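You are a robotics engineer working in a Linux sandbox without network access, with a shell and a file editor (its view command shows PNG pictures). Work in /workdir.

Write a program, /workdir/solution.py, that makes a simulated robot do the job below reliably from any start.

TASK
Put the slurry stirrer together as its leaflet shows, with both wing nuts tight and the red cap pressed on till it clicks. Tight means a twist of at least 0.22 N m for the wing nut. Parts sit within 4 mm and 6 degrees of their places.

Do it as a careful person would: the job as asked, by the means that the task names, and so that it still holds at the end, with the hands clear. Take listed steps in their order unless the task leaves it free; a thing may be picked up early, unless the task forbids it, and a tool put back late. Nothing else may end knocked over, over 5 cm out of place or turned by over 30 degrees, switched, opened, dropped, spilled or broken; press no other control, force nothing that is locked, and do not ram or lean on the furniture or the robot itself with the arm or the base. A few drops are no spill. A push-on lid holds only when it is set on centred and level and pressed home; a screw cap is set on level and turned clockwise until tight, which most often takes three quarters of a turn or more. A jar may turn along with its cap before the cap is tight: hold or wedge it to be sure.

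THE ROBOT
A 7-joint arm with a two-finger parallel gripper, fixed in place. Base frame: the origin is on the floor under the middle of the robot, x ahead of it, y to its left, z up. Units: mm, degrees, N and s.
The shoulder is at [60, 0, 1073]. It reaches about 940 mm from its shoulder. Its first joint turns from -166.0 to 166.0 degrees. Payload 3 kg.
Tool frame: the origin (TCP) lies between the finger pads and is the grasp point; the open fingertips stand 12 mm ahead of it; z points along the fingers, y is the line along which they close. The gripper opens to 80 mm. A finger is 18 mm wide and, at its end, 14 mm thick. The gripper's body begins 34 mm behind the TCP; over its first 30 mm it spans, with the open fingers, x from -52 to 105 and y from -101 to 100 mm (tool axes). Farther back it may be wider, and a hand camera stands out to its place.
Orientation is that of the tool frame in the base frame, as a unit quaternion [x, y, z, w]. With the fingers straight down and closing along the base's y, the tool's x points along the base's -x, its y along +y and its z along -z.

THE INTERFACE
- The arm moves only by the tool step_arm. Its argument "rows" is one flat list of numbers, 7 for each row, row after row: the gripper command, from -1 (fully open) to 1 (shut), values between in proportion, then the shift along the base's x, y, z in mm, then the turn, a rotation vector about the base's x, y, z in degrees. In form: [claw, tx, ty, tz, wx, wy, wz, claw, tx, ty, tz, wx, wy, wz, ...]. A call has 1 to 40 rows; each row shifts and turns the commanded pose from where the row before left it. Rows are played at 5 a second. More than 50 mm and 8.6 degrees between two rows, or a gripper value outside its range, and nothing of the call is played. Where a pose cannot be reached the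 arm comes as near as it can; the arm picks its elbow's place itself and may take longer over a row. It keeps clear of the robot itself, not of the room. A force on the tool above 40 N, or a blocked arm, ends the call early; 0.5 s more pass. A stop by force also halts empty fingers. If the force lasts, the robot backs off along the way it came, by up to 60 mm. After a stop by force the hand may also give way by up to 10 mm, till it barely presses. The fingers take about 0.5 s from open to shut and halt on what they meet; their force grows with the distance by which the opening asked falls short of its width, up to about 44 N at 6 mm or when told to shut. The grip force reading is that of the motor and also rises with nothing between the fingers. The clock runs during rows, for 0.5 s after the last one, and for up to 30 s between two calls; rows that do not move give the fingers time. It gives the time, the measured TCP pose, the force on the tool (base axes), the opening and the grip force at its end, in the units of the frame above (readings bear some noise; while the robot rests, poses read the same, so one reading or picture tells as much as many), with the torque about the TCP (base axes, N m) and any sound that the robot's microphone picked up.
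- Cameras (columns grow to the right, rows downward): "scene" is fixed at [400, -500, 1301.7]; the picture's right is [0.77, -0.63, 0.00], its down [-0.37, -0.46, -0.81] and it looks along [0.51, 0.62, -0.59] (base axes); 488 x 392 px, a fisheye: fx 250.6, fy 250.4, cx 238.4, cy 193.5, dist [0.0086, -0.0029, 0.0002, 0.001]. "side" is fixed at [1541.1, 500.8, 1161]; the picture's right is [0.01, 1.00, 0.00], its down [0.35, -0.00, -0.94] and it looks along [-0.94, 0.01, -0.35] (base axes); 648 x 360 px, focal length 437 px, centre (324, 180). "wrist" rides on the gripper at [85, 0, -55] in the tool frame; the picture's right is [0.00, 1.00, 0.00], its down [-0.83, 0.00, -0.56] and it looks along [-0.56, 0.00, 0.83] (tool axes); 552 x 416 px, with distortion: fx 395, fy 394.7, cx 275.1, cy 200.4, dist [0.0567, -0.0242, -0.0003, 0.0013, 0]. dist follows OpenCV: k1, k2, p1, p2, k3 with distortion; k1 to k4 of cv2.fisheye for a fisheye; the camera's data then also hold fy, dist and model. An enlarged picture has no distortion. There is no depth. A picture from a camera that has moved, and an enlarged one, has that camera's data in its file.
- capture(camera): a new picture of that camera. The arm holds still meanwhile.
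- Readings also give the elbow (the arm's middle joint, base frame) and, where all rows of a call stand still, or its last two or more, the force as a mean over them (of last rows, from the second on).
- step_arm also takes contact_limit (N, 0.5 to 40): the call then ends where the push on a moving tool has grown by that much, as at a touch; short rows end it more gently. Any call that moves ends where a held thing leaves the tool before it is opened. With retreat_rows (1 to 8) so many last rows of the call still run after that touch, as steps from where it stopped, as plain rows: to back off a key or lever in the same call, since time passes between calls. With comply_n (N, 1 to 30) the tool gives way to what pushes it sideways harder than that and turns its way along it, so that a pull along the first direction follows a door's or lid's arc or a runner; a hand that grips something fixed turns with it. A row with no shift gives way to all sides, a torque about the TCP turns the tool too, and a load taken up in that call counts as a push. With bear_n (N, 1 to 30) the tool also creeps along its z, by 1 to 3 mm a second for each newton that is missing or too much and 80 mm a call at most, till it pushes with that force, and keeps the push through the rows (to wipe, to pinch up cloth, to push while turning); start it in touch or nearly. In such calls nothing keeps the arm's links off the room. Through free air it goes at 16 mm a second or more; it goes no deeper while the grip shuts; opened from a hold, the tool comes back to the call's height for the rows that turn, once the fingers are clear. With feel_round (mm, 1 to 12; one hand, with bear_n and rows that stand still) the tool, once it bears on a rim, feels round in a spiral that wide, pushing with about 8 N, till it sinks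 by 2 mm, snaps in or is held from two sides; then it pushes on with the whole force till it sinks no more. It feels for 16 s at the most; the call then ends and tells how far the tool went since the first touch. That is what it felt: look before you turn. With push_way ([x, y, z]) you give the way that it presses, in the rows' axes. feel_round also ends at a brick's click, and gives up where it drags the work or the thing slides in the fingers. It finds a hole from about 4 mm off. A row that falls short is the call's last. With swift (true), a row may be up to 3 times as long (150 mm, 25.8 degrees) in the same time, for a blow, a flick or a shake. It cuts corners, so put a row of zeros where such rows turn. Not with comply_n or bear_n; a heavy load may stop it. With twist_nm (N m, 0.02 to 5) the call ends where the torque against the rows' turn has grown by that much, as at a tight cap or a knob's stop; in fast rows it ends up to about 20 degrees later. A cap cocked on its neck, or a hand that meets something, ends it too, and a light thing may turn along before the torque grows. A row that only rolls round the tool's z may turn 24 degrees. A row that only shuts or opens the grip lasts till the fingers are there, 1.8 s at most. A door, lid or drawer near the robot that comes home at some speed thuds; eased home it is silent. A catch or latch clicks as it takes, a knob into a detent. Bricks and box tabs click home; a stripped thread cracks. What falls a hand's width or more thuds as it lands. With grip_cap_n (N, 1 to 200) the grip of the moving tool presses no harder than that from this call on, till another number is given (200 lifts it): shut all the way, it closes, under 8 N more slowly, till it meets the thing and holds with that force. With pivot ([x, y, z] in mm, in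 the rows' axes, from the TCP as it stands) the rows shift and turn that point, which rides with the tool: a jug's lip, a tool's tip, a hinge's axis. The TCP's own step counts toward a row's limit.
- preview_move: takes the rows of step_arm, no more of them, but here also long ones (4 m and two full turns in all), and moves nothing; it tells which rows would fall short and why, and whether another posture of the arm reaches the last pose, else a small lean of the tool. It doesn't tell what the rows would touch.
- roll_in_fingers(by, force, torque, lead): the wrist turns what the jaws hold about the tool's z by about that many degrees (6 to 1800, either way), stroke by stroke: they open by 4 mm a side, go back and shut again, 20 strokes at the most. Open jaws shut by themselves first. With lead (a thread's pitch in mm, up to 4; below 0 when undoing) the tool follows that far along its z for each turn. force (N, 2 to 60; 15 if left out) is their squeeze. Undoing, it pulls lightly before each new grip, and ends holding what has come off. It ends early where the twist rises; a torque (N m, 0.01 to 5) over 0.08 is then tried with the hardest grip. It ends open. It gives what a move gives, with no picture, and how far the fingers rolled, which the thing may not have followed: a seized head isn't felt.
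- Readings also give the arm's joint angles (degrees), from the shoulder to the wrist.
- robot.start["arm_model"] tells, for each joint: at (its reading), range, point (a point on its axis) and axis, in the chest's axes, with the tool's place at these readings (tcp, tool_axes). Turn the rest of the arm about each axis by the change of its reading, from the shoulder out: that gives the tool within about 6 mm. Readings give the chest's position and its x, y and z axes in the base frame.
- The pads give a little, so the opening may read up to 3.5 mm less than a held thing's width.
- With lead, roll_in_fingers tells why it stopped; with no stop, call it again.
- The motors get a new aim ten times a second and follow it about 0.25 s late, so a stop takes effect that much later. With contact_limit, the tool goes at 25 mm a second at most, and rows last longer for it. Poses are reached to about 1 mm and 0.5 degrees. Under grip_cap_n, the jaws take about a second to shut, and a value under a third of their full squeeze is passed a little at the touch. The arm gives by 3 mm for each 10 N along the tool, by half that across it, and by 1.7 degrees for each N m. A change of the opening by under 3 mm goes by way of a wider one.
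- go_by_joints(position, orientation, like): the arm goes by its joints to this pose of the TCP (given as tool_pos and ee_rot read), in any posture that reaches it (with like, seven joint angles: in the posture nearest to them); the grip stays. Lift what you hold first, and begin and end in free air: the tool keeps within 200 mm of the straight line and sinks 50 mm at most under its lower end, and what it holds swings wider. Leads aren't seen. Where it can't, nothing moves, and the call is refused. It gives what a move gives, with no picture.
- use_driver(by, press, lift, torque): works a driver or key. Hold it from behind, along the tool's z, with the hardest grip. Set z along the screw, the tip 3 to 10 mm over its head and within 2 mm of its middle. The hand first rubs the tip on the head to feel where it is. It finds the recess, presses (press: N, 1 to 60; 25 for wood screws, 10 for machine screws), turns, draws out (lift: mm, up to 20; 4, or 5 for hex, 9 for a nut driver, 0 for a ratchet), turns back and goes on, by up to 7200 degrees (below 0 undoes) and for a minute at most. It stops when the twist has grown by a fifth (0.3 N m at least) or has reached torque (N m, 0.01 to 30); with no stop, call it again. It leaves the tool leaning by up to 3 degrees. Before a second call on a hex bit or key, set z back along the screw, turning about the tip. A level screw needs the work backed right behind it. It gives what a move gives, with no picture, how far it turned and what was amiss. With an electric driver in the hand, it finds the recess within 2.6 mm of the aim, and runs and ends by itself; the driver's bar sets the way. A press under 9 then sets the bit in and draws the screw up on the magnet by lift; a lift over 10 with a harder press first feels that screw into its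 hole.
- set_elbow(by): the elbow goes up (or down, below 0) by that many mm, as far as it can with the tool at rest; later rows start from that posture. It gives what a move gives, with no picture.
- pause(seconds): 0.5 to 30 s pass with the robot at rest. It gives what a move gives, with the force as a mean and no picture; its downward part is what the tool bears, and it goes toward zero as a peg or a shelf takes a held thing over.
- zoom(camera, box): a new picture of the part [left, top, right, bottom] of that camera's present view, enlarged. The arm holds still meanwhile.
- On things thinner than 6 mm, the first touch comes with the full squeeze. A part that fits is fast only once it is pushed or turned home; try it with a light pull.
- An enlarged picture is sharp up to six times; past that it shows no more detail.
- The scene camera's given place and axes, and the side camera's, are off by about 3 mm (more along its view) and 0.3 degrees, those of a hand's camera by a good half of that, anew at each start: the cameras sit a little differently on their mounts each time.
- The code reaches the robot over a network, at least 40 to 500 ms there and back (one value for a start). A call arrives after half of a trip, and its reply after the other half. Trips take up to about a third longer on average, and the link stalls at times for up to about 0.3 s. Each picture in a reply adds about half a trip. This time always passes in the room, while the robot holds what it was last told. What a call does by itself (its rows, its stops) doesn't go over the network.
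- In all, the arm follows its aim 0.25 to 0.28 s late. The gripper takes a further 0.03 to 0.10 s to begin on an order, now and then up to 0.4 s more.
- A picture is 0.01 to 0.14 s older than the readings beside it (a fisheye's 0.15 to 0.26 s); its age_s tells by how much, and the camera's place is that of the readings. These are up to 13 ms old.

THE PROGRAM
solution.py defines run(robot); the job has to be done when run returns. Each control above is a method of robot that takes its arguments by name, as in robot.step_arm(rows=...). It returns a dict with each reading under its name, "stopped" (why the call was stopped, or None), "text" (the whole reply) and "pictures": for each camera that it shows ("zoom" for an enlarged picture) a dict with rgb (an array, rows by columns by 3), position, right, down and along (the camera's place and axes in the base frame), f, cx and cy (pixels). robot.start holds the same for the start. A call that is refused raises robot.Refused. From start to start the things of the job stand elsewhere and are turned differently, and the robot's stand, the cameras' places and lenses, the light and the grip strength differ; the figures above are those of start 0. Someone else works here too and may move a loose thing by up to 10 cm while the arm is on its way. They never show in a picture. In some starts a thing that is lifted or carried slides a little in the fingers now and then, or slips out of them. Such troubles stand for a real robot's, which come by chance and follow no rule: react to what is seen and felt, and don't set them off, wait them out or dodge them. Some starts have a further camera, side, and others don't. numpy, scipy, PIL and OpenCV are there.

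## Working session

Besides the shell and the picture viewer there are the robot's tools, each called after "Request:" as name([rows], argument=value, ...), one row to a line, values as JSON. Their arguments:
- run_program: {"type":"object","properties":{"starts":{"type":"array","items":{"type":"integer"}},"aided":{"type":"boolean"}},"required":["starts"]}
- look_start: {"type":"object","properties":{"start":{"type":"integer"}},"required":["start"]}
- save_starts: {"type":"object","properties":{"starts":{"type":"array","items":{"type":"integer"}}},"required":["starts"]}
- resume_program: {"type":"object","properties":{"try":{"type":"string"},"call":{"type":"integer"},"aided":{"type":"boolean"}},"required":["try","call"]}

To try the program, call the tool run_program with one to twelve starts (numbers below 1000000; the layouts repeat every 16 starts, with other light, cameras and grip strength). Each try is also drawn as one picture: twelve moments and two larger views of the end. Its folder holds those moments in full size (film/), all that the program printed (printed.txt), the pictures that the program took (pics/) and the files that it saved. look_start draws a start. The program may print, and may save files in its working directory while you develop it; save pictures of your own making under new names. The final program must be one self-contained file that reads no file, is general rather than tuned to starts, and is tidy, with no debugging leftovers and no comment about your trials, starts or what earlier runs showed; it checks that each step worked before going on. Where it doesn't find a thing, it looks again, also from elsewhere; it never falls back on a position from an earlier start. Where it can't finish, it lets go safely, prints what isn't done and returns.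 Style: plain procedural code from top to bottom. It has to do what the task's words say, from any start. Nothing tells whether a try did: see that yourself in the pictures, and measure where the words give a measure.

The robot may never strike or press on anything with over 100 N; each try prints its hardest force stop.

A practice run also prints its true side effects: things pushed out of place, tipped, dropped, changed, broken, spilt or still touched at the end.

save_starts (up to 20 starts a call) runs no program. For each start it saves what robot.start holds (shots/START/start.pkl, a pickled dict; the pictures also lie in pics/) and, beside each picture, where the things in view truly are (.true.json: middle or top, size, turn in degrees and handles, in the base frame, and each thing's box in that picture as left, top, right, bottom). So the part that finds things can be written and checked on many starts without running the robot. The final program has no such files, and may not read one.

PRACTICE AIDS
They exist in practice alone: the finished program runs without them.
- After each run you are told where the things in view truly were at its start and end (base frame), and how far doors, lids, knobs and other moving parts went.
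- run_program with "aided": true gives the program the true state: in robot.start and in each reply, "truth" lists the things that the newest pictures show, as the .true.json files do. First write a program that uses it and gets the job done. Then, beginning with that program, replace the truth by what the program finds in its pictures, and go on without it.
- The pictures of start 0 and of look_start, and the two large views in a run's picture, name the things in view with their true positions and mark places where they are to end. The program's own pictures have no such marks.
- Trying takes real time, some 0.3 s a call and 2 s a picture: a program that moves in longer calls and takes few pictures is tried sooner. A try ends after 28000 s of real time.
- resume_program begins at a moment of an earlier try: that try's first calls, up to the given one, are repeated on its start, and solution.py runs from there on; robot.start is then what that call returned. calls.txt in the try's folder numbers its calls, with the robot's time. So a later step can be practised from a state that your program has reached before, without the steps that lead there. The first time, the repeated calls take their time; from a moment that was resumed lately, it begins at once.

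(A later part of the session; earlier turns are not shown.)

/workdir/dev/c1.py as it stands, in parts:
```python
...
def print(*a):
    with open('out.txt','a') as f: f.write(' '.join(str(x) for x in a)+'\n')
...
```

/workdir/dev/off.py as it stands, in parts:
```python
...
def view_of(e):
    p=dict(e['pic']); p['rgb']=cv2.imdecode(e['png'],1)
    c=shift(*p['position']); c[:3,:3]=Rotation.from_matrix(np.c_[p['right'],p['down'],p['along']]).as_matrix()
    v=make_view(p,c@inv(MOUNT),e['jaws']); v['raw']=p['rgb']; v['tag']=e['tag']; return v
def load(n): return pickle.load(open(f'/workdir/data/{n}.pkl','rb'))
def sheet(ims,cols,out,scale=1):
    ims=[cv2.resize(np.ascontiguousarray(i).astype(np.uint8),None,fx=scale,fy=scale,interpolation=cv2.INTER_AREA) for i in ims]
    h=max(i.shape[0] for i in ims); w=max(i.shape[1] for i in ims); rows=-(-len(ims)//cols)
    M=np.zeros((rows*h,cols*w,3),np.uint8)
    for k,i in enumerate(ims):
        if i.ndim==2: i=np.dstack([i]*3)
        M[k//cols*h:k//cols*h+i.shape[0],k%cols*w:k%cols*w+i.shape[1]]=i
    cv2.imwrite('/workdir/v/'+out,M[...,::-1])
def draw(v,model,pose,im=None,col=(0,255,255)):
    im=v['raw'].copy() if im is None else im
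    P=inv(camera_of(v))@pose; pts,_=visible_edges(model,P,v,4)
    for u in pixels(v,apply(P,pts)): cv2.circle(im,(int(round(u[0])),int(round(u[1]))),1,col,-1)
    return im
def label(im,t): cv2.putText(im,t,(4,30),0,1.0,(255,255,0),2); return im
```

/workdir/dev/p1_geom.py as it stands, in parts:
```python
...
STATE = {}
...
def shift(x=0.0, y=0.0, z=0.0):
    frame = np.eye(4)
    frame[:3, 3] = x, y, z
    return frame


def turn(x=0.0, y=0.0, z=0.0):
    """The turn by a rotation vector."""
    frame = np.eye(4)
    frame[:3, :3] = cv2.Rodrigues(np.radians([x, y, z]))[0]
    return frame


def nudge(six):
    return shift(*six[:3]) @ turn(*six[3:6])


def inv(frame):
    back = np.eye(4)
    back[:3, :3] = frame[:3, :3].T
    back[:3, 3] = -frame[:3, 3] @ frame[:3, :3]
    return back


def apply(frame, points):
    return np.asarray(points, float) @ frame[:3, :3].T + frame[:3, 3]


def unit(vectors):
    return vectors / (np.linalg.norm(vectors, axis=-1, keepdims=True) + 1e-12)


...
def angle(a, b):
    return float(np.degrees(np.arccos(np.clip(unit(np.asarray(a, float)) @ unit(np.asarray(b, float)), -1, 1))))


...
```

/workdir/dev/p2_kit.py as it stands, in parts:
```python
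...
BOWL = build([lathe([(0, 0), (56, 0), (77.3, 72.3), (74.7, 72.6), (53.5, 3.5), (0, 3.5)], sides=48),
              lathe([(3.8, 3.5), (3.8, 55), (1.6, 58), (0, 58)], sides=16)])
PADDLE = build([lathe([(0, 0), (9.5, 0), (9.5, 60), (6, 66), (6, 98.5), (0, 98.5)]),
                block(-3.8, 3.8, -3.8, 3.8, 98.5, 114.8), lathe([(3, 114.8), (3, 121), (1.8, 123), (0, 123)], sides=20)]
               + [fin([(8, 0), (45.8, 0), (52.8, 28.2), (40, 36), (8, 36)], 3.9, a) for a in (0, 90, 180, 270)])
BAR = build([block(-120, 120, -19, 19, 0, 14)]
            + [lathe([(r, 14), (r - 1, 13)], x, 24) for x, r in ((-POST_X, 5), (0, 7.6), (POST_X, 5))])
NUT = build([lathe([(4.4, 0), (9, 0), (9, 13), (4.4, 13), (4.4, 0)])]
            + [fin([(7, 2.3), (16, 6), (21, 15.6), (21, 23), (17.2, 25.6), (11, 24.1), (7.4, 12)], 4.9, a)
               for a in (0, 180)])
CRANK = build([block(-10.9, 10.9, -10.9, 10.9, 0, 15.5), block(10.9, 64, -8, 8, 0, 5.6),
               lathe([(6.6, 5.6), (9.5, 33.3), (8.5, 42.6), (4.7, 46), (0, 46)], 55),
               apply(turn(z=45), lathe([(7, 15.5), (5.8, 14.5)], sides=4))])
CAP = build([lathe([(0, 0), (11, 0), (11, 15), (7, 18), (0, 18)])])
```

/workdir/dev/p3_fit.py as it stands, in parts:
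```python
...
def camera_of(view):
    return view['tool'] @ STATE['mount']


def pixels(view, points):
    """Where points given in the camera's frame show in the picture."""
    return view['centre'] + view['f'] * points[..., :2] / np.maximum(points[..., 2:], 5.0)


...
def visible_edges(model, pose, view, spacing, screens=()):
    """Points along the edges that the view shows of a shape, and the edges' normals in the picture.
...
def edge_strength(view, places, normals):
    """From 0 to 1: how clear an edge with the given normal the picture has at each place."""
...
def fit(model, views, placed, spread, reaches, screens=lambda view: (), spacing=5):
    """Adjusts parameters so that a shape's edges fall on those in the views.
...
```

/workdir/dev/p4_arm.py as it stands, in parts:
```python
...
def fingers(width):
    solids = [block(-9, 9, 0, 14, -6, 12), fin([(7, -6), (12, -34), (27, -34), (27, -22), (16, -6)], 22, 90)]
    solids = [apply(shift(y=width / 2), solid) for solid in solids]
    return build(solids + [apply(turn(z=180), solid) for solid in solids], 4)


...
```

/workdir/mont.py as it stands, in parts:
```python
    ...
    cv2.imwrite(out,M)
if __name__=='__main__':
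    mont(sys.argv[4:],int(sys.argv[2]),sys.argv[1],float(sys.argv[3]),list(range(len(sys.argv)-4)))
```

Request:
run_program(starts=[2,3,4,6,7,8,9,10,11,13,14,15], aided=true)

```text
start 2: the program ran to its end; ended at 65 s after 55 calls; force stops 0; side effects: none; picture: runs/013_start2/film.png
truly, at the start (base frame, mm): small stirrer bowl middle [223.0, 672.0, 795.0], turned -45.0 degrees; stirrer paddle middle [547.0, 377.0, 820.0], turned -25.0 degrees; bridge bar middle [271.0, 405.0, 766.0], turned -43.0 degrees; crank middle [282.0, 284.0, 779.0], turned 104.0 degrees; wing nut middle [151.0, 542.0, 772.0], turned 156.0 degrees; wing nut middle [59.0, 541.0, 772.0], turned 163.0 degrees; shaft cap middle [346.0, 243.0, 768.0], turned -159.0 degrees; plywood work board middle [342.0, 476.0, 754.0], turned -45.0 degrees
truly, at the end (base frame, mm): small stirrer bowl middle [223.0, 672.0, 795.0], turned -45.0 degrees; stirrer paddle middle [547.0, 377.0, 820.0], turned -25.0 degrees; bridge bar middle [271.0, 405.0, 766.0], turned -43.0 degrees; crank middle [282.0, 284.0, 779.0], turned 104.0 degrees; wing nut middle [151.0, 542.0, 772.0], turned 156.0 degrees; wing nut middle [59.0, 541.0, 772.0], turned 163.0 degrees; shaft cap middle [346.0, 243.0, 768.0], turned -159.0 degrees; stirrer stand middle [377.0, 511.0, 819.0], turned -45.0 degrees; plywood work board middle [342.0, 476.0, 754.0], turned -45.0 degrees

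start 3: the program ran to its end; ended at 63 s after 51 calls; force stops 0; side effects: none; picture: runs/013_start3/film.png
truly, at the start (base frame, mm): small stirrer bowl middle [672.0, -153.0, 795.0], turned -135.0 degrees; stirrer paddle middle [432.0, -534.0, 820.0], turned -82.0 degrees; bridge bar middle [405.0, -200.0, 766.0], turned -133.0 degrees; crank middle [368.0, -410.0, 782.0], turned -176.0 degrees; wing nut middle [406.0, -89.0, 765.0], turned -43.0 degrees; wing nut middle [622.0, 0.0, 772.0], turned -115.0 degrees; shaft cap middle [266.0, -214.0, 759.0], turned 173.0 degrees; plywood work board middle [476.0, -271.0, 754.0], turned -135.0 degrees; stirrer stand middle [511.0, -306.0, 819.0], turned -135.0 degrees
truly, at the end (base frame, mm): small stirrer bowl middle [672.0, -153.0, 795.0], turned -135.0 degrees; stirrer paddle middle [432.0, -534.0, 820.0], turned -82.0 degrees; bridge bar middle [405.0, -200.0, 766.0], turned -133.0 degrees; crank middle [368.0, -410.0, 782.0], turned -176.0 degrees; wing nut middle [406.0, -89.0, 765.0], turned -43.0 degrees; wing nut middle [622.0, 0.0, 772.0], turned -115.0 degrees; shaft cap middle [266.0, -214.0, 759.0], turned 173.0 degrees; stirrer stand middle [511.0, -306.0, 819.0], turned -135.0 degrees; plywood work board middle [476.0, -271.0, 754.0], turned -135.0 degrees

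start 4: the program ran to its end; ended at 55 s after 51 calls; force stops 0; side effects: none; picture: runs/013_start4/film.png
truly, at the start (base frame, mm): small stirrer bowl middle [330.0, 707.0, 795.0], turned -45.0 degrees; stirrer paddle middle [735.0, 486.0, 818.0], turned -46.0 degrees; bridge bar middle [377.0, 441.0, 766.0], turned -43.0 degrees; crank middle [487.0, 209.0, 778.0], turned 173.0 degrees; wing nut middle [138.0, 590.0, 772.0], turned 139.0 degrees; wing nut middle [421.0, 315.0, 772.0], turned 103.0 degrees; shaft cap middle [345.0, 387.0, 768.0], turned 91.0 degrees; plywood work board middle [448.0, 511.0, 754.0], turned -45.0 degrees; stirrer stand middle [483.0, 547.0, 819.0], turned -45.0 degrees
truly, at the end (base frame, mm): small stirrer bowl middle [330.0, 707.0, 795.0], turned -45.0 degrees; stirrer paddle middle [735.0, 486.0, 818.0], turned -46.0 degrees; bridge bar middle [377.0, 441.0, 766.0], turned -43.0 degrees; crank middle [487.0, 209.0, 778.0], turned 173.0 degrees; wing nut middle [138.0, 590.0, 772.0], turned 139.0 degrees; wing nut middle [421.0, 315.0, 772.0], turned 103.0 degrees; shaft cap middle [345.0, 387.0, 768.0], turned 91.0 degrees; stirrer stand middle [483.0, 547.0, 819.0], turned -45.0 degrees; plywood work board middle [448.0, 511.0, 754.0], turned -45.0 degrees

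start 6: the program ran to its end; ended at 48 s after 51 calls; force stops 0; side effects: none; picture: runs/013_start6/film.png
truly, at the start (base frame, mm): small stirrer bowl middle [179.0, 805.0, 795.0], turned -130.0 degrees; stirrer paddle middle [524.0, 462.0, 820.0], turned 42.0 degrees; bridge bar middle [235.0, 511.0, 766.0], turned -43.0 degrees; crank middle [453.0, 357.0, 782.0], turned -147.0 degrees; wing nut middle [83.0, 574.0, 772.0], turned -143.0 degrees; wing nut middle [203.0, 456.0, 772.0], turned 126.0 degrees; shaft cap middle [168.0, 510.0, 768.0], turned 137.0 degrees; plywood work board middle [306.0, 582.0, 754.0], turned -45.0 degrees; stirrer stand middle [342.0, 617.0, 819.0], turned -45.0 degrees
truly, at the end (base frame, mm): small stirrer bowl middle [179.0, 805.0, 795.0], turned -130.0 degrees; stirrer paddle middle [524.0, 462.0, 820.0], turned 42.0 degrees; bridge bar middle [235.0, 511.0, 766.0], turned -43.0 degrees; crank middle [453.0, 357.0, 782.0], turned -147.0 degrees; wing nut middle [83.0, 574.0, 772.0], turned -143.0 degrees; wing nut middle [203.0, 456.0, 772.0], turned 126.0 degrees; stirrer stand middle [342.0, 617.0, 819.0], turned -45.0 degrees; plywood work board middle [306.0, 582.0, 754.0], turned -45.0 degrees; pink serving spoon middle [332.0, 962.0, 757.0], turned 34.0 degrees

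start 7: the program ran to its end; ended at 50 s after 53 calls; force stops 0; side effects: none; picture: runs/013_start7/film.png
truly, at the start (base frame, mm): small stirrer bowl middle [330.0, 636.0, 795.0], turned -45.0 degrees; stirrer paddle middle [683.0, 402.0, 820.0], turned -134.0 degrees; bridge bar middle [377.0, 370.0, 766.0], turned -43.0 degrees; crank middle [625.0, 308.0, 782.0], turned 73.0 degrees; wing nut middle [213.0, 421.0, 763.0], turned 166.0 degrees; wing nut middle [159.0, 467.0, 763.0], turned -165.0 degrees; shaft cap middle [348.0, 283.0, 759.0], turned 175.0 degrees
truly, at the end (base frame, mm): small stirrer bowl middle [330.0, 636.0, 795.0], turned -45.0 degrees; stirrer paddle middle [683.0, 402.0, 820.0], turned -134.0 degrees; bridge bar middle [377.0, 370.0, 766.0], turned -43.0 degrees; crank middle [625.0, 308.0, 782.0], turned 73.0 degrees; wing nut middle [213.0, 421.0, 763.0], turned 166.0 degrees; wing nut middle [159.0, 467.0, 763.0], turned -165.0 degrees; shaft cap middle [348.0, 283.0, 759.0], turned 175.0 degrees; stirrer stand middle [483.0, 476.0, 819.0], turned -45.0 degrees; plywood work board middle [448.0, 441.0, 754.0], turned -45.0 degrees; pink serving spoon middle [498.0, 818.0, 757.0], turned 44.0 degrees

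start 8: the program ran to its end; ended at 53 s after 53 calls; force stops 0; side effects: none; picture: runs/013_start8/film.png
truly, at the start (base frame, mm): small stirrer bowl middle [583.0, 617.0, 795.0], turned -90.0 degrees; stirrer paddle middle [626.0, 180.0, 820.0], turned -26.0 degrees; bridge bar middle [412.0, 424.0, 766.0], turned 70.0 degrees; crank middle [455.0, 257.0, 782.0], turned -132.0 degrees; wing nut middle [397.0, 697.0, 772.0], turned -93.0 degrees; wing nut middle [408.0, 652.0, 772.0], turned 4.0 degrees; shaft cap middle [505.0, 168.0, 768.0], turned -97.0 degrees; stirrer leaflet middle [619.0, -176.0, 883.0], turned -72.0 degrees
truly, at the end (base frame, mm): small stirrer bowl middle [583.0, 617.0, 795.0], turned -90.0 degrees; stirrer paddle middle [626.0, 180.0, 820.0], turned -26.0 degrees; bridge bar middle [412.0, 424.0, 766.0], turned 70.0 degrees; crank middle [455.0, 257.0, 782.0], turned -132.0 degrees; wing nut middle [397.0, 697.0, 772.0], turned -93.0 degrees; wing nut middle [408.0, 652.0, 772.0], turned 4.0 degrees; shaft cap middle [505.0, 168.0, 768.0], turned -97.0 degrees; stirrer stand middle [578.0, 395.0, 819.0], turned -90.0 degrees; plywood work board middle [528.0, 395.0, 754.0], turned -90.0 degrees

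start 9: the program ran to its end; ended at 58 s after 51 calls; force stops 0; side effects: none; picture: runs/013_start9/film.png
truly, at the start (base frame, mm): small stirrer bowl middle [400.0, 707.0, 795.0], turned -45.0 degrees; stirrer paddle middle [723.0, 412.0, 820.0], turned -25.0 degrees; bridge bar middle [390.0, 428.0, 766.0], turned 152.0 degrees; crank middle [533.0, 318.0, 782.0], turned 169.0 degrees; wing nut middle [229.0, 641.0, 772.0], turned 23.0 degrees; wing nut middle [180.0, 589.0, 759.0], turned -73.0 degrees; shaft cap middle [635.0, 228.0, 768.0], turned 123.0 degrees; plywood work board middle [518.0, 511.0, 754.0], turned -45.0 degrees; stirrer stand middle [554.0, 547.0, 819.0], turned -45.0 degrees
truly, at the end (base frame, mm): small stirrer bowl middle [400.0, 707.0, 795.0], turned -45.0 degrees; stirrer paddle middle [723.0, 412.0, 820.0], turned -25.0 degrees; bridge bar middle [390.0, 428.0, 766.0], turned 152.0 degrees; crank middle [533.0, 318.0, 782.0], turned 169.0 degrees; wing nut middle [229.0, 641.0, 772.0], turned 23.0 degrees; wing nut middle [180.0, 589.0, 759.0], turned -73.0 degrees; shaft cap middle [635.0, 228.0, 768.0], turned 123.0 degrees; stirrer stand middle [554.0, 547.0, 819.0], turned -45.0 degrees; plywood work board middle [518.0, 511.0, 754.0], turned -45.0 degrees; pink serving spoon middle [549.0, 882.0, 757.0], turned 42.0 degrees

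start 10: the program crashed; ended at 9 s after 7 calls; force stops 0; side effects: none; picture: runs/013_start10/film.png
truly, at the start (base frame, mm): small stirrer bowl middle [365.0, 742.0, 795.0], turned -45.0 degrees; stirrer paddle middle [693.0, 468.0, 820.0], turned -137.0 degrees; bridge bar middle [412.0, 476.0, 766.0], turned -43.0 degrees; crank middle [434.0, 320.0, 773.0], turned -29.0 degrees; wing nut middle [319.0, 616.0, 772.0], turned 42.0 degrees; wing nut middle [217.0, 534.0, 759.0], turned -25.0 degrees; shaft cap middle [363.0, 390.0, 759.0], turned 1.0 degrees
truly, at the end (base frame, mm): small stirrer bowl middle [365.0, 742.0, 795.0], turned -45.0 degrees; stirrer paddle middle [693.0, 468.0, 820.0], turned -137.0 degrees; bridge bar middle [412.0, 476.0, 766.0], turned -43.0 degrees; crank middle [434.0, 320.0, 773.0], turned -29.0 degrees; wing nut middle [319.0, 616.0, 772.0], turned 42.0 degrees; wing nut middle [217.0, 534.0, 759.0], turned -25.0 degrees; shaft cap middle [363.0, 390.0, 759.0], turned 1.0 degrees
Traceback (most recent call last):
  File "solution.py", line 469, in run
    t=[t for t in seen.values() if t['name']=='stirrer stand'][0]
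      ~~~~~~~~~~~~~~~~~~~~~~~~~~~~~~~~~~~~~~~~~~~~~~~~~~~~~~~~^^^
IndexError: list index out of range

start 11: the program ran to its end; ended at 60 s after 55 calls; force stops 0; side effects: none; picture: runs/013_start11/film.png
truly, at the start (base frame, mm): small stirrer bowl middle [330.0, 707.0, 795.0], turned -45.0 degrees; stirrer paddle middle [692.0, 471.0, 820.0], turned 137.0 degrees; bridge bar middle [386.0, 373.0, 766.0], turned -62.0 degrees; crank middle [584.0, 187.0, 780.0], turned 131.0 degrees; wing nut middle [293.0, 534.0, 772.0], turned 163.0 degrees; wing nut middle [170.0, 530.0, 763.0], turned 114.0 degrees; shaft cap middle [658.0, 325.0, 768.0], turned -20.0 degrees; low brown carton middle [112.0, 854.0, 797.0], turned 135.0 degrees
truly, at the end (base frame, mm): small stirrer bowl middle [330.0, 707.0, 795.0], turned -45.0 degrees; stirrer paddle middle [692.0, 471.0, 820.0], turned 137.0 degrees; bridge bar middle [386.0, 373.0, 766.0], turned -62.0 degrees; crank middle [584.0, 187.0, 780.0], turned 131.0 degrees; wing nut middle [293.0, 534.0, 772.0], turned 163.0 degrees; wing nut middle [170.0, 530.0, 763.0], turned 114.0 degrees; shaft cap middle [658.0, 325.0, 768.0], turned -20.0 degrees; stirrer stand middle [483.0, 547.0, 819.0], turned -45.0 degrees; plywood work board middle [448.0, 511.0, 754.0], turned -45.0 degrees

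start 13: the program ran to its end; ended at 39 s after 51 calls; force stops 0; side effects: none; picture: runs/013_start13/film.png
truly, at the start (base frame, mm): small stirrer bowl middle [188.0, 636.0, 795.0], turned -45.0 degrees; stirrer paddle middle [598.0, 415.0, 817.0], turned -76.0 degrees; bridge bar middle [235.0, 370.0, 766.0], turned -43.0 degrees; crank middle [424.0, 260.0, 782.0], turned -55.0 degrees; wing nut middle [83.0, 386.0, 763.0], turned -32.0 degrees; wing nut middle [206.0, 261.0, 763.0], turned -42.0 degrees; shaft cap middle [404.0, 161.0, 768.0], turned -50.0 degrees; stirrer stand middle [342.0, 476.0, 819.0], turned -45.0 degrees; plywood work board middle [306.0, 441.0, 754.0], turned -45.0 degrees
truly, at the end (base frame, mm): small stirrer bowl middle [188.0, 636.0, 795.0], turned -45.0 degrees; stirrer paddle middle [598.0, 415.0, 817.0], turned -76.0 degrees; bridge bar middle [235.0, 370.0, 766.0], turned -43.0 degrees; crank middle [424.0, 260.0, 782.0], turned -55.0 degrees; wing nut middle [206.0, 261.0, 763.0], turned -42.0 degrees; shaft cap middle [404.0, 161.0, 768.0], turned -50.0 degrees; stirrer stand middle [342.0, 476.0, 819.0], turned -45.0 degrees; plywood work board middle [306.0, 441.0, 754.0], turned -45.0 degrees

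start 14: the program ran to its end; ended at 66 s after 51 calls; force stops 0; side effects: none; picture: runs/013_start14/film.png
truly, at the start (base frame, mm): small stirrer bowl middle [336.0, 745.0, 795.0], turned -136.0 degrees; stirrer paddle middle [748.0, 466.0, 819.0], turned 52.0 degrees; bridge bar middle [365.0, 462.0, 766.0], turned -65.0 degrees; crank middle [586.0, 412.0, 782.0], turned -148.0 degrees; wing nut middle [209.0, 562.0, 772.0], turned -58.0 degrees; wing nut middle [262.0, 432.0, 763.0], turned -36.0 degrees; shaft cap middle [682.0, 356.0, 768.0], turned -126.0 degrees; plywood work board middle [448.0, 511.0, 754.0], turned -45.0 degrees; stirrer stand middle [483.0, 547.0, 819.0], turned -45.0 degrees
truly, at the end (base frame, mm): small stirrer bowl middle [336.0, 745.0, 795.0], turned -136.0 degrees; stirrer paddle middle [748.0, 466.0, 819.0], turned 52.0 degrees; bridge bar middle [365.0, 462.0, 766.0], turned -65.0 degrees; crank middle [586.0, 412.0, 782.0], turned -148.0 degrees; wing nut middle [209.0, 562.0, 772.0], turned -58.0 degrees; wing nut middle [262.0, 432.0, 763.0], turned -36.0 degrees; shaft cap middle [682.0, 356.0, 768.0], turned -126.0 degrees; stirrer stand middle [483.0, 547.0, 819.0], turned -45.0 degrees; plywood work board middle [448.0, 511.0, 754.0], turned -45.0 degrees

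start 15: the program ran to its end; ended at 51 s after 52 calls; force stops 0; side effects: none; picture: runs/013_start15/film.png
truly, at the start (base frame, mm): small stirrer bowl middle [325.0, 796.0, 795.0], turned -32.0 degrees; stirrer paddle middle [637.0, 501.0, 820.0], turned 42.0 degrees; bridge bar middle [376.0, 441.0, 766.0], turned -62.0 degrees; crank middle [438.0, 524.0, 782.0], turned -43.0 degrees; wing nut middle [111.0, 653.0, 763.0], turned 90.0 degrees; wing nut middle [247.0, 531.0, 765.0], turned -115.0 degrees; shaft cap middle [614.0, 353.0, 768.0], turned -134.0 degrees; plywood work board middle [448.0, 582.0, 754.0], turned -45.0 degrees; stirrer stand middle [483.0, 617.0, 819.0], turned -45.0 degrees
truly, at the end (base frame, mm): small stirrer bowl middle [325.0, 796.0, 795.0], turned -32.0 degrees; stirrer paddle middle [637.0, 501.0, 820.0], turned 42.0 degrees; bridge bar middle [376.0, 441.0, 766.0], turned -62.0 degrees; crank middle [438.0, 524.0, 782.0], turned -43.0 degrees; wing nut middle [111.0, 653.0, 763.0], turned 90.0 degrees; wing nut middle [247.0, 531.0, 765.0], turned -115.0 degrees; shaft cap middle [614.0, 353.0, 768.0], turned -134.0 degrees; stirrer stand middle [483.0, 617.0, 819.0], turned -45.0 degrees; plywood work board middle [448.0, 582.0, 754.0], turned -45.0 degrees
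```

```bash
cd /workdir && for d in runs/013_start*; do [ -f $d/data.pkl ] && cp $d/data.pkl data/$(basename $d | sed 's/.*start//').pkl; done; rm -rf runs/012_*/pics runs/013_*/pics runs/01[23]_*/data.pkl
cat > dev/t_stereo.py <<'E'
exec(open('/workdir/dev/off.py').read())
def masked(view):
    """Where the fingers show in a view."""
    mask = np.zeros(view['rgb'].shape[:2], np.uint8)
    for x, y in pixels(view, apply(inv(STATE['mount']), fingers(round(view['jaws']))['points'])).astype(int):
        cv2.circle(mask, (x, y), 16, 1, -1)
    return mask > 0
def stereo(left, right):
    first, second = camera_of(left), camera_of(right)
    base = second[:3, 3] - first[:3, 3]
    down = unit(np.cross(first[:3, 2], base))
    axes = np.c_[unit(base), down, np.cross(unit(base), down)]
    lens = np.array([[left['f'], 0, left['centre'][0]], [0, left['f'], left['centre'][1]], [0, 0, 1]])
    wide = lens + [[0, 0, 176], [0, 0, 0], [0, 0, 0]]
    images, usable = [], []
    for view, camera in ((left, first), (right, second)):
        tone = np.clip(64 * np.log(view['rgb'] + 6) - 110, 0, 255).astype(np.uint8)
        mapping, size = wide @ axes.T @ camera[:3, :3] @ np.linalg.inv(lens), tuple(view['size'] + [176, 0])
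        images.append(cv2.warpPerspective(tone, mapping, size))
        usable.append(cv2.erode(cv2.warpPerspective(np.uint8(~masked(view)), mapping, size), np.ones((9, 9))) > 0)
    matcher = cv2.StereoSGBM_create(16, 160, 5, 600, 2400, 1, 31, 15, 150, 1, cv2.STEREO_SGBM_MODE_HH)
    disparity = matcher.compute(*images) / 16
    texture = cv2.blur(np.abs(cv2.Sobel(images[0], cv2.CV_32F, 1, 0, scale=0.125)).max(2), (5, 5))
    rows, columns = np.nonzero((disparity > 16) & usable[0] & (texture > TEX))
    disparity = disparity[rows, columns]
    points = np.c_[columns, rows, np.ones(len(rows))] @ np.linalg.inv(wide).T * (left['f'] * np.linalg.norm(base) / disparity)[:, None]
    return (points @ axes.T + first[:3, 3])[usable[1][rows, (columns - disparity).astype(int)]]
TEX=float(sys.argv[1])
ims=[]
for n in map(int,sys.argv[2:]):
    d=load(n); S=d['S']; W=[view_of(e) for e in d['log'] if e['tag'][0]=='wide']
    t=time.time(); P=np.concatenate([stereo(W[i],W[i+1]) for i in (0,2,4)]); t=time.time()-t
    q=apply(inv(S),P); H=np.full((270,460),-50.); i=np.clip((q[:,:2]*[1,-1]+[600,330])/2.6,0,[459,269]).astype(int); np.maximum.at(H,(i[:,1],i[:,0]),q[:,2])
    im=cv2.applyColorMap(np.clip((H+20)*255/200,0,255).astype(np.uint8),cv2.COLORMAP_TURBO)[...,::-1].copy(); im[H==-50]=0; im[(H>-50)&(H<15)]=(70,70,70)
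    b=q[(abs(q[:,0])<100)&(abs(q[:,1]+100)<15)]; print(n,round(t,2),len(P),np.percentile(b[:,2],[5,50,95]) if len(b) else '')
    ims.append(label(im,str(n)))
sheet(ims,3,'stereo.png')
E
python3 dev/t_stereo.py 0.7 1 2 3 4 5 6 7 8 9 11 12 13
```

```text
1 0.57 235772 [-5.61  2.08  4.08]
2 0.58 250467 [ -1.37   1.34 234.49]
3 0.57 241766 [-4.35 -0.65  7.05]
4 0.56 251126 [-0.57  2.02  4.71]
5 0.56 229842 [-3.61  1.62  5.1 ]
6 0.56 257623 [-0.22  1.96  4.19]
7 0.56 262375 [0.18 5.9  7.79]
8 0.57 218968 [-1.16  0.7   8.54]
9 0.57 250310 [1.35 4.17 5.63]
11 0.56 236279 [ -5.97  -2.1  221.71]
12 0.56 248433 [3.5  4.58 6.05]
13 0.56 247808 [-0.56  1.34  6.78]
```

View /workdir/v/stereo.png

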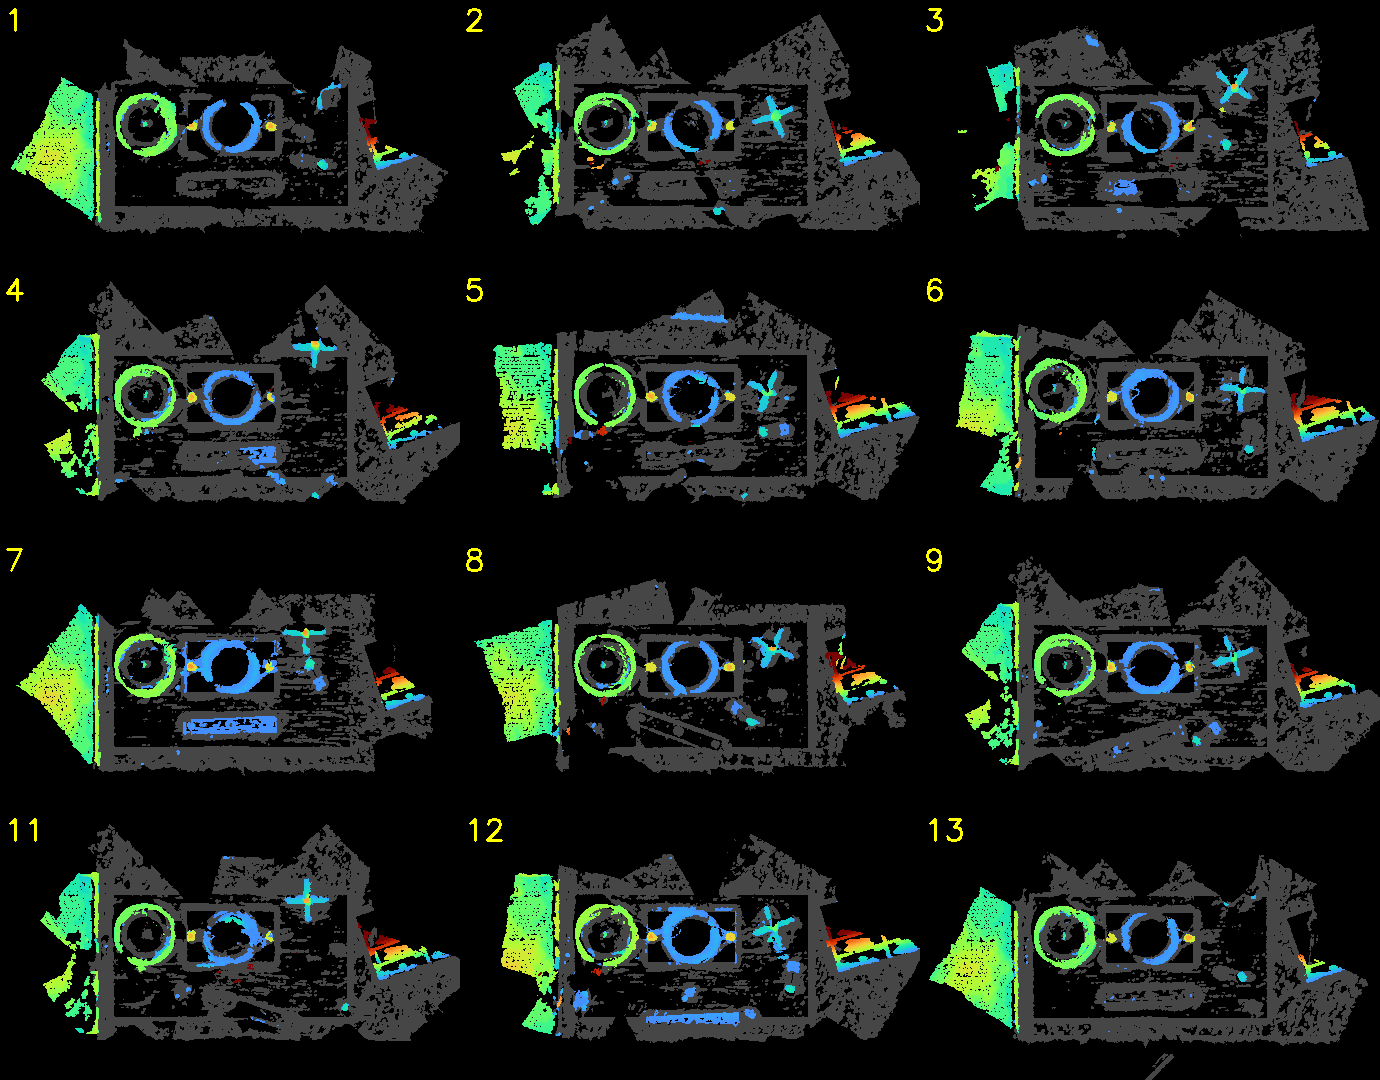

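```bash
cd /workdir && cat > dev/t_search.py <<'E'
exec(open('/workdir/dev/off.py').read())
KIT={'bowl':dict(model=BOWL,rests=[((0,0,1),0)]),
 'paddle':dict(model=PADDLE,rests=[((0,0,1),90)]),
 'bar':dict(model=BAR,rests=[((0,0,1),180)]),
 'nut':dict(model=NUT,rests=[((0,0,1),180),((0.3,1,0),360),((-0.3,1,0),360)]),
 'crank':dict(model=CRANK,rests=[((0,0,1),360),((0,1,0),360),((0,-1,0),360)]),
 'cap':dict(model=CAP,rests=[((0,0,1),0),((0,0,-1),0),((0,1,0),360)])}
def laid(model, up):
    """The pose in which a shape rests on the plane z = 0 with up pointing upward, its middle over the origin."""
    pose = turn(*unit(np.cross(up, [0, 0, 1]) + [1e-6, 0, 0]) * angle(up, [0, 0, 1]))
    points = apply(pose, model['points'])
    return shift(*-(points.min(0) + points.max(0))[:2] / 2, -points[:, 2].min()) @ pose
def rough_poses(model, starts, view, count):
    """Slides each starting pose over the picture to where its edges fit best; gives the best few."""
    camera = camera_of(view)
    grid = np.dstack(np.meshgrid(*(np.arange(n) for n in view['size'])))
    headings = np.radians(np.arange(0, 180, 22.5))
    maps = [edge_strength(view, grid, np.array([[np.cos(a), np.sin(a)]])) for a in headings]
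    maps = np.pad([cv2.blur(cv2.dilate(m, np.ones((7, 7))), (7, 7))[::4, ::4] for m in maps], ((0, 0), (30, 30), (30, 30)))
    windows = np.lib.stride_tricks.sliding_window_view(maps, (61, 61), (1, 2))
    found = []
    for pose in starts:
        seen = inv(camera) @ pose
        points, normals = visible_edges(model, seen, view, 10)
        if len(points) > 10:
            columns, rows = np.round(pixels(view, apply(seen, points)) / 4).astype(int).T
            bins = np.round(np.arctan2(normals[:, 1], normals[:, 0]) / headings[1]).astype(int) % 8
            scores = windows[bins, rows, columns].mean(0)
            slide = 4 * (np.array(np.unravel_index(scores.argmax(), scores.shape))[::-1] - 30)
            middle = apply(pose, points.mean(0))
            goal = ground_point(view, pixels(view, apply(inv(camera), middle)) + slide, middle[2])
            found.append((scores.max(), shift(*(goal - middle)) @ pose))
    return [pose for _, pose in sorted(found, key=lambda item: -item[0])[:count]]
def ground_point(view, places, height):
    camera = camera_of(view)
    rays = np.insert((places - view['centre']) / view['f'], 2, 1, axis=-1) @ camera[:3, :3].T
    return camera[:3, 3] + rays * (height - camera[2, 3]) / rays[..., 2:]
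def refine(model, pose, views, spread, reaches=(20,14,10,7,5,4,3,2)):
    middle = shift(*apply(pose, model['points'].mean(0)))
    local = inv(middle) @ pose
    values, score = fit(model, views, lambda v, view: inv(camera_of(view)) @ middle @ nudge(v) @ local, spread, reaches)
    return middle @ nudge(values) @ local, score
def identify(name, views, spot):
    model = KIT[name]['model']
    starts = [shift(*spot) @ turn(z=heading) @ laid(model, up) for up, period in KIT[name]['rests'] for heading in range(0, max(period, 1), 6 if name in('bar','crank') else 10)]
    tries = [refine(model, pose, views[:1], (8, 8, 3, 10, 10, 10)) for pose in rough_poses(model, starts, views[0], 6)]
    best = max(tries, key=lambda item: item[1])[0]
    # the second view
    tries = [refine(model, shift(*((camera_of(views[0])[:3,3]-best[:3,3])*dz/450))@best, views, (8, 8, 8, 10, 10, 10)) for dz in (-8,0,8)]
    return max(tries, key=lambda item: item[1])
if __name__=='__main__':
  ims=[]; OUT={}
  for n in map(int,sys.argv[2:]):
    d=load(n); S=d['S']; G={}
    for e in d['log']:
        if e['tag'][0]=='part' and e['tag'][3] in sys.argv[1]: G.setdefault((e['tag'][3],tuple(e['tag'][4]['centre'])),[]).append(e)
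    for (name,c),es in G.items():
        vs=[view_of(e) for e in es]; tr=es[0]['tag'][4]; t=time.time()
        P,s=identify(name,vs,np.r_[np.array(c[:2])+np.random.uniform(-5,5,2),756]); t=time.time()-t
        pts=KIT[name]['model']['points']; mid=apply(P,(pts.min(0)+pts.max(0))/2); low=apply(P,pts)[:,2].min()
        print(n,name,len(vs),'%.2f'%s,'err',(mid-c).round(1),'low %.1f'%(low-759),'tilt %.0f/%d'%(angle(P[:3,2],[0,0,1]),tr['tilt']),'up',P[2,:3],'%.1fs'%t)
        ims.append(label(draw(vs[0],KIT[name]['model'],P),'%d %.2f'%(n,s)))
  sheet(ims,7,'search.png',0.36)
E
python3 dev/t_search.py nut 1 2 3 4 5 6 7 8 9 11 12 13 14 15
```

```text
1 nut 2 0.64 err [ 2.9  0.1 -1.5] low -10.4 tilt 1/0 up [0.   0.01 1.  ] 0.3s
1 nut 2 0.60 err [ 2.9 -2.  -1. ] low -10.1 tilt 89/90 up [-0.31  0.95  0.01] 0.3s
2 nut 2 0.65 err [ 0.8  2.  -1.6] low -1.4 tilt 0/0 up [-0.01 -0.    1.  ] 0.4s
2 nut 2 0.62 err [ 0.5  1.6 -2.3] low -2.2 tilt 0/0 up [0.   0.01 1.  ] 0.4s
3 nut 2 0.62 err [ 0.4  1.5 -0.6] low -9.6 tilt 19/18 up [-0.32  0.08  0.95] 0.3s
3 nut 2 0.62 err [-1.   0.7 -0.8] low -0.6 tilt 0/0 up [-0.    0.01  1.  ] 0.3s
4 nut 2 0.64 err [ 1.  -1.3  0.4] low 0.5 tilt 1/0 up [-0.01  0.    1.  ] 0.3s
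4 nut 2 0.62 err [-2.9 -0.5 -0.3] low -0.2 tilt 1/0 up [-0.    0.01  1.  ] 0.3s
5 nut 2 0.53 err [-0.3  1.9 -2.8] low -2.6 tilt 0/0 up [0. 0. 1.] 0.3s
5 nut 2 0.49 err [-0.1  2.  -2.2] low -2.6 tilt 4/0 up [-0.01  0.08  1.  ] 0.3s
6 nut 2 0.64 err [ 3.1  3.  -2.6] low -2.5 tilt 0/0 up [-0.    0.01  1.  ] 0.3s
6 nut 2 0.51 err [-0.3 -2.1 -1.6] low -1.4 tilt 1/0 up [ 0.01 -0.01  1.  ] 0.3s
7 nut 2 0.64 err [0.  0.1 1.3] low -7.5 tilt 0/0 up [0. 0. 1.] 0.3s
7 nut 2 0.62 err [-0.2  0.6  1.7] low -7.1 tilt 0/0 up [-0.  0.  1.] 0.3s
8 nut 2 0.69 err [ 0.9 -0.5 -1.3] low -1.2 tilt 0/0 up [0.   0.01 1.  ] 0.3s
8 nut 2 0.62 err [ 1.1 -0.4 -0.9] low -0.7 tilt 0/0 up [-0.01 -0.    1.  ] 0.3s
9 nut 2 0.61 err [-0.7  0.6 -1. ] low -0.9 tilt 1/0 up [-0.01 -0.    1.  ] 0.3s
9 nut 2 0.54 err [-0.6  0.3 -1.7] low -10.7 tilt 90/90 up [-0.29  0.96  0.  ] 0.3s
11 nut 2 0.64 err [ 0.9  2.  -2.8] low -2.6 tilt 0/0 up [0.01 0.   1.  ] 0.3s
11 nut 2 0.66 err [-0.8  0.6 -3.7] low -12.6 tilt 1/0 up [-0.01  0.01  1.  ] 0.3s
12 nut 2 0.64 err [ 0.9 -0.2  4.5] low 4.6 tilt 1/0 up [-0.01 -0.01  1.  ] 0.3s
12 nut 2 0.60 err [ 1.7 -0.2  4.2] low 4.2 tilt 1/0 up [-0.02 -0.    1.  ] 0.3s
13 nut 2 0.61 err [-2.5  0.5 -0.1] low -9.1 tilt 1/0 up [0.01 0.02 1.  ] 0.3s
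13 nut 2 0.61 err [-2.3  0.7 -0.4] low -9.4 tilt 1/0 up [0.01 0.02 1.  ] 0.3s
14 nut 2 0.57 err [-0.2 -1.2  1.8] low -7.1 tilt 1/0 up [-0.01  0.01  1.  ] 0.3s
14 nut 2 0.51 err [-2.2  2.2  0.2] low 0.3 tilt 0/0 up [-0.    0.01  1.  ] 0.3s
15 nut 2 0.62 err [-0.   1.8 -1.5] low -10.4 tilt 17/17 up [ 0.28 -0.1   0.95] 0.3s
15 nut 2 0.58 err [ 2.2  1.2 -3.5] low -12.4 tilt 0/0 up [-0.01  0.01  1.  ] 0.3s
```

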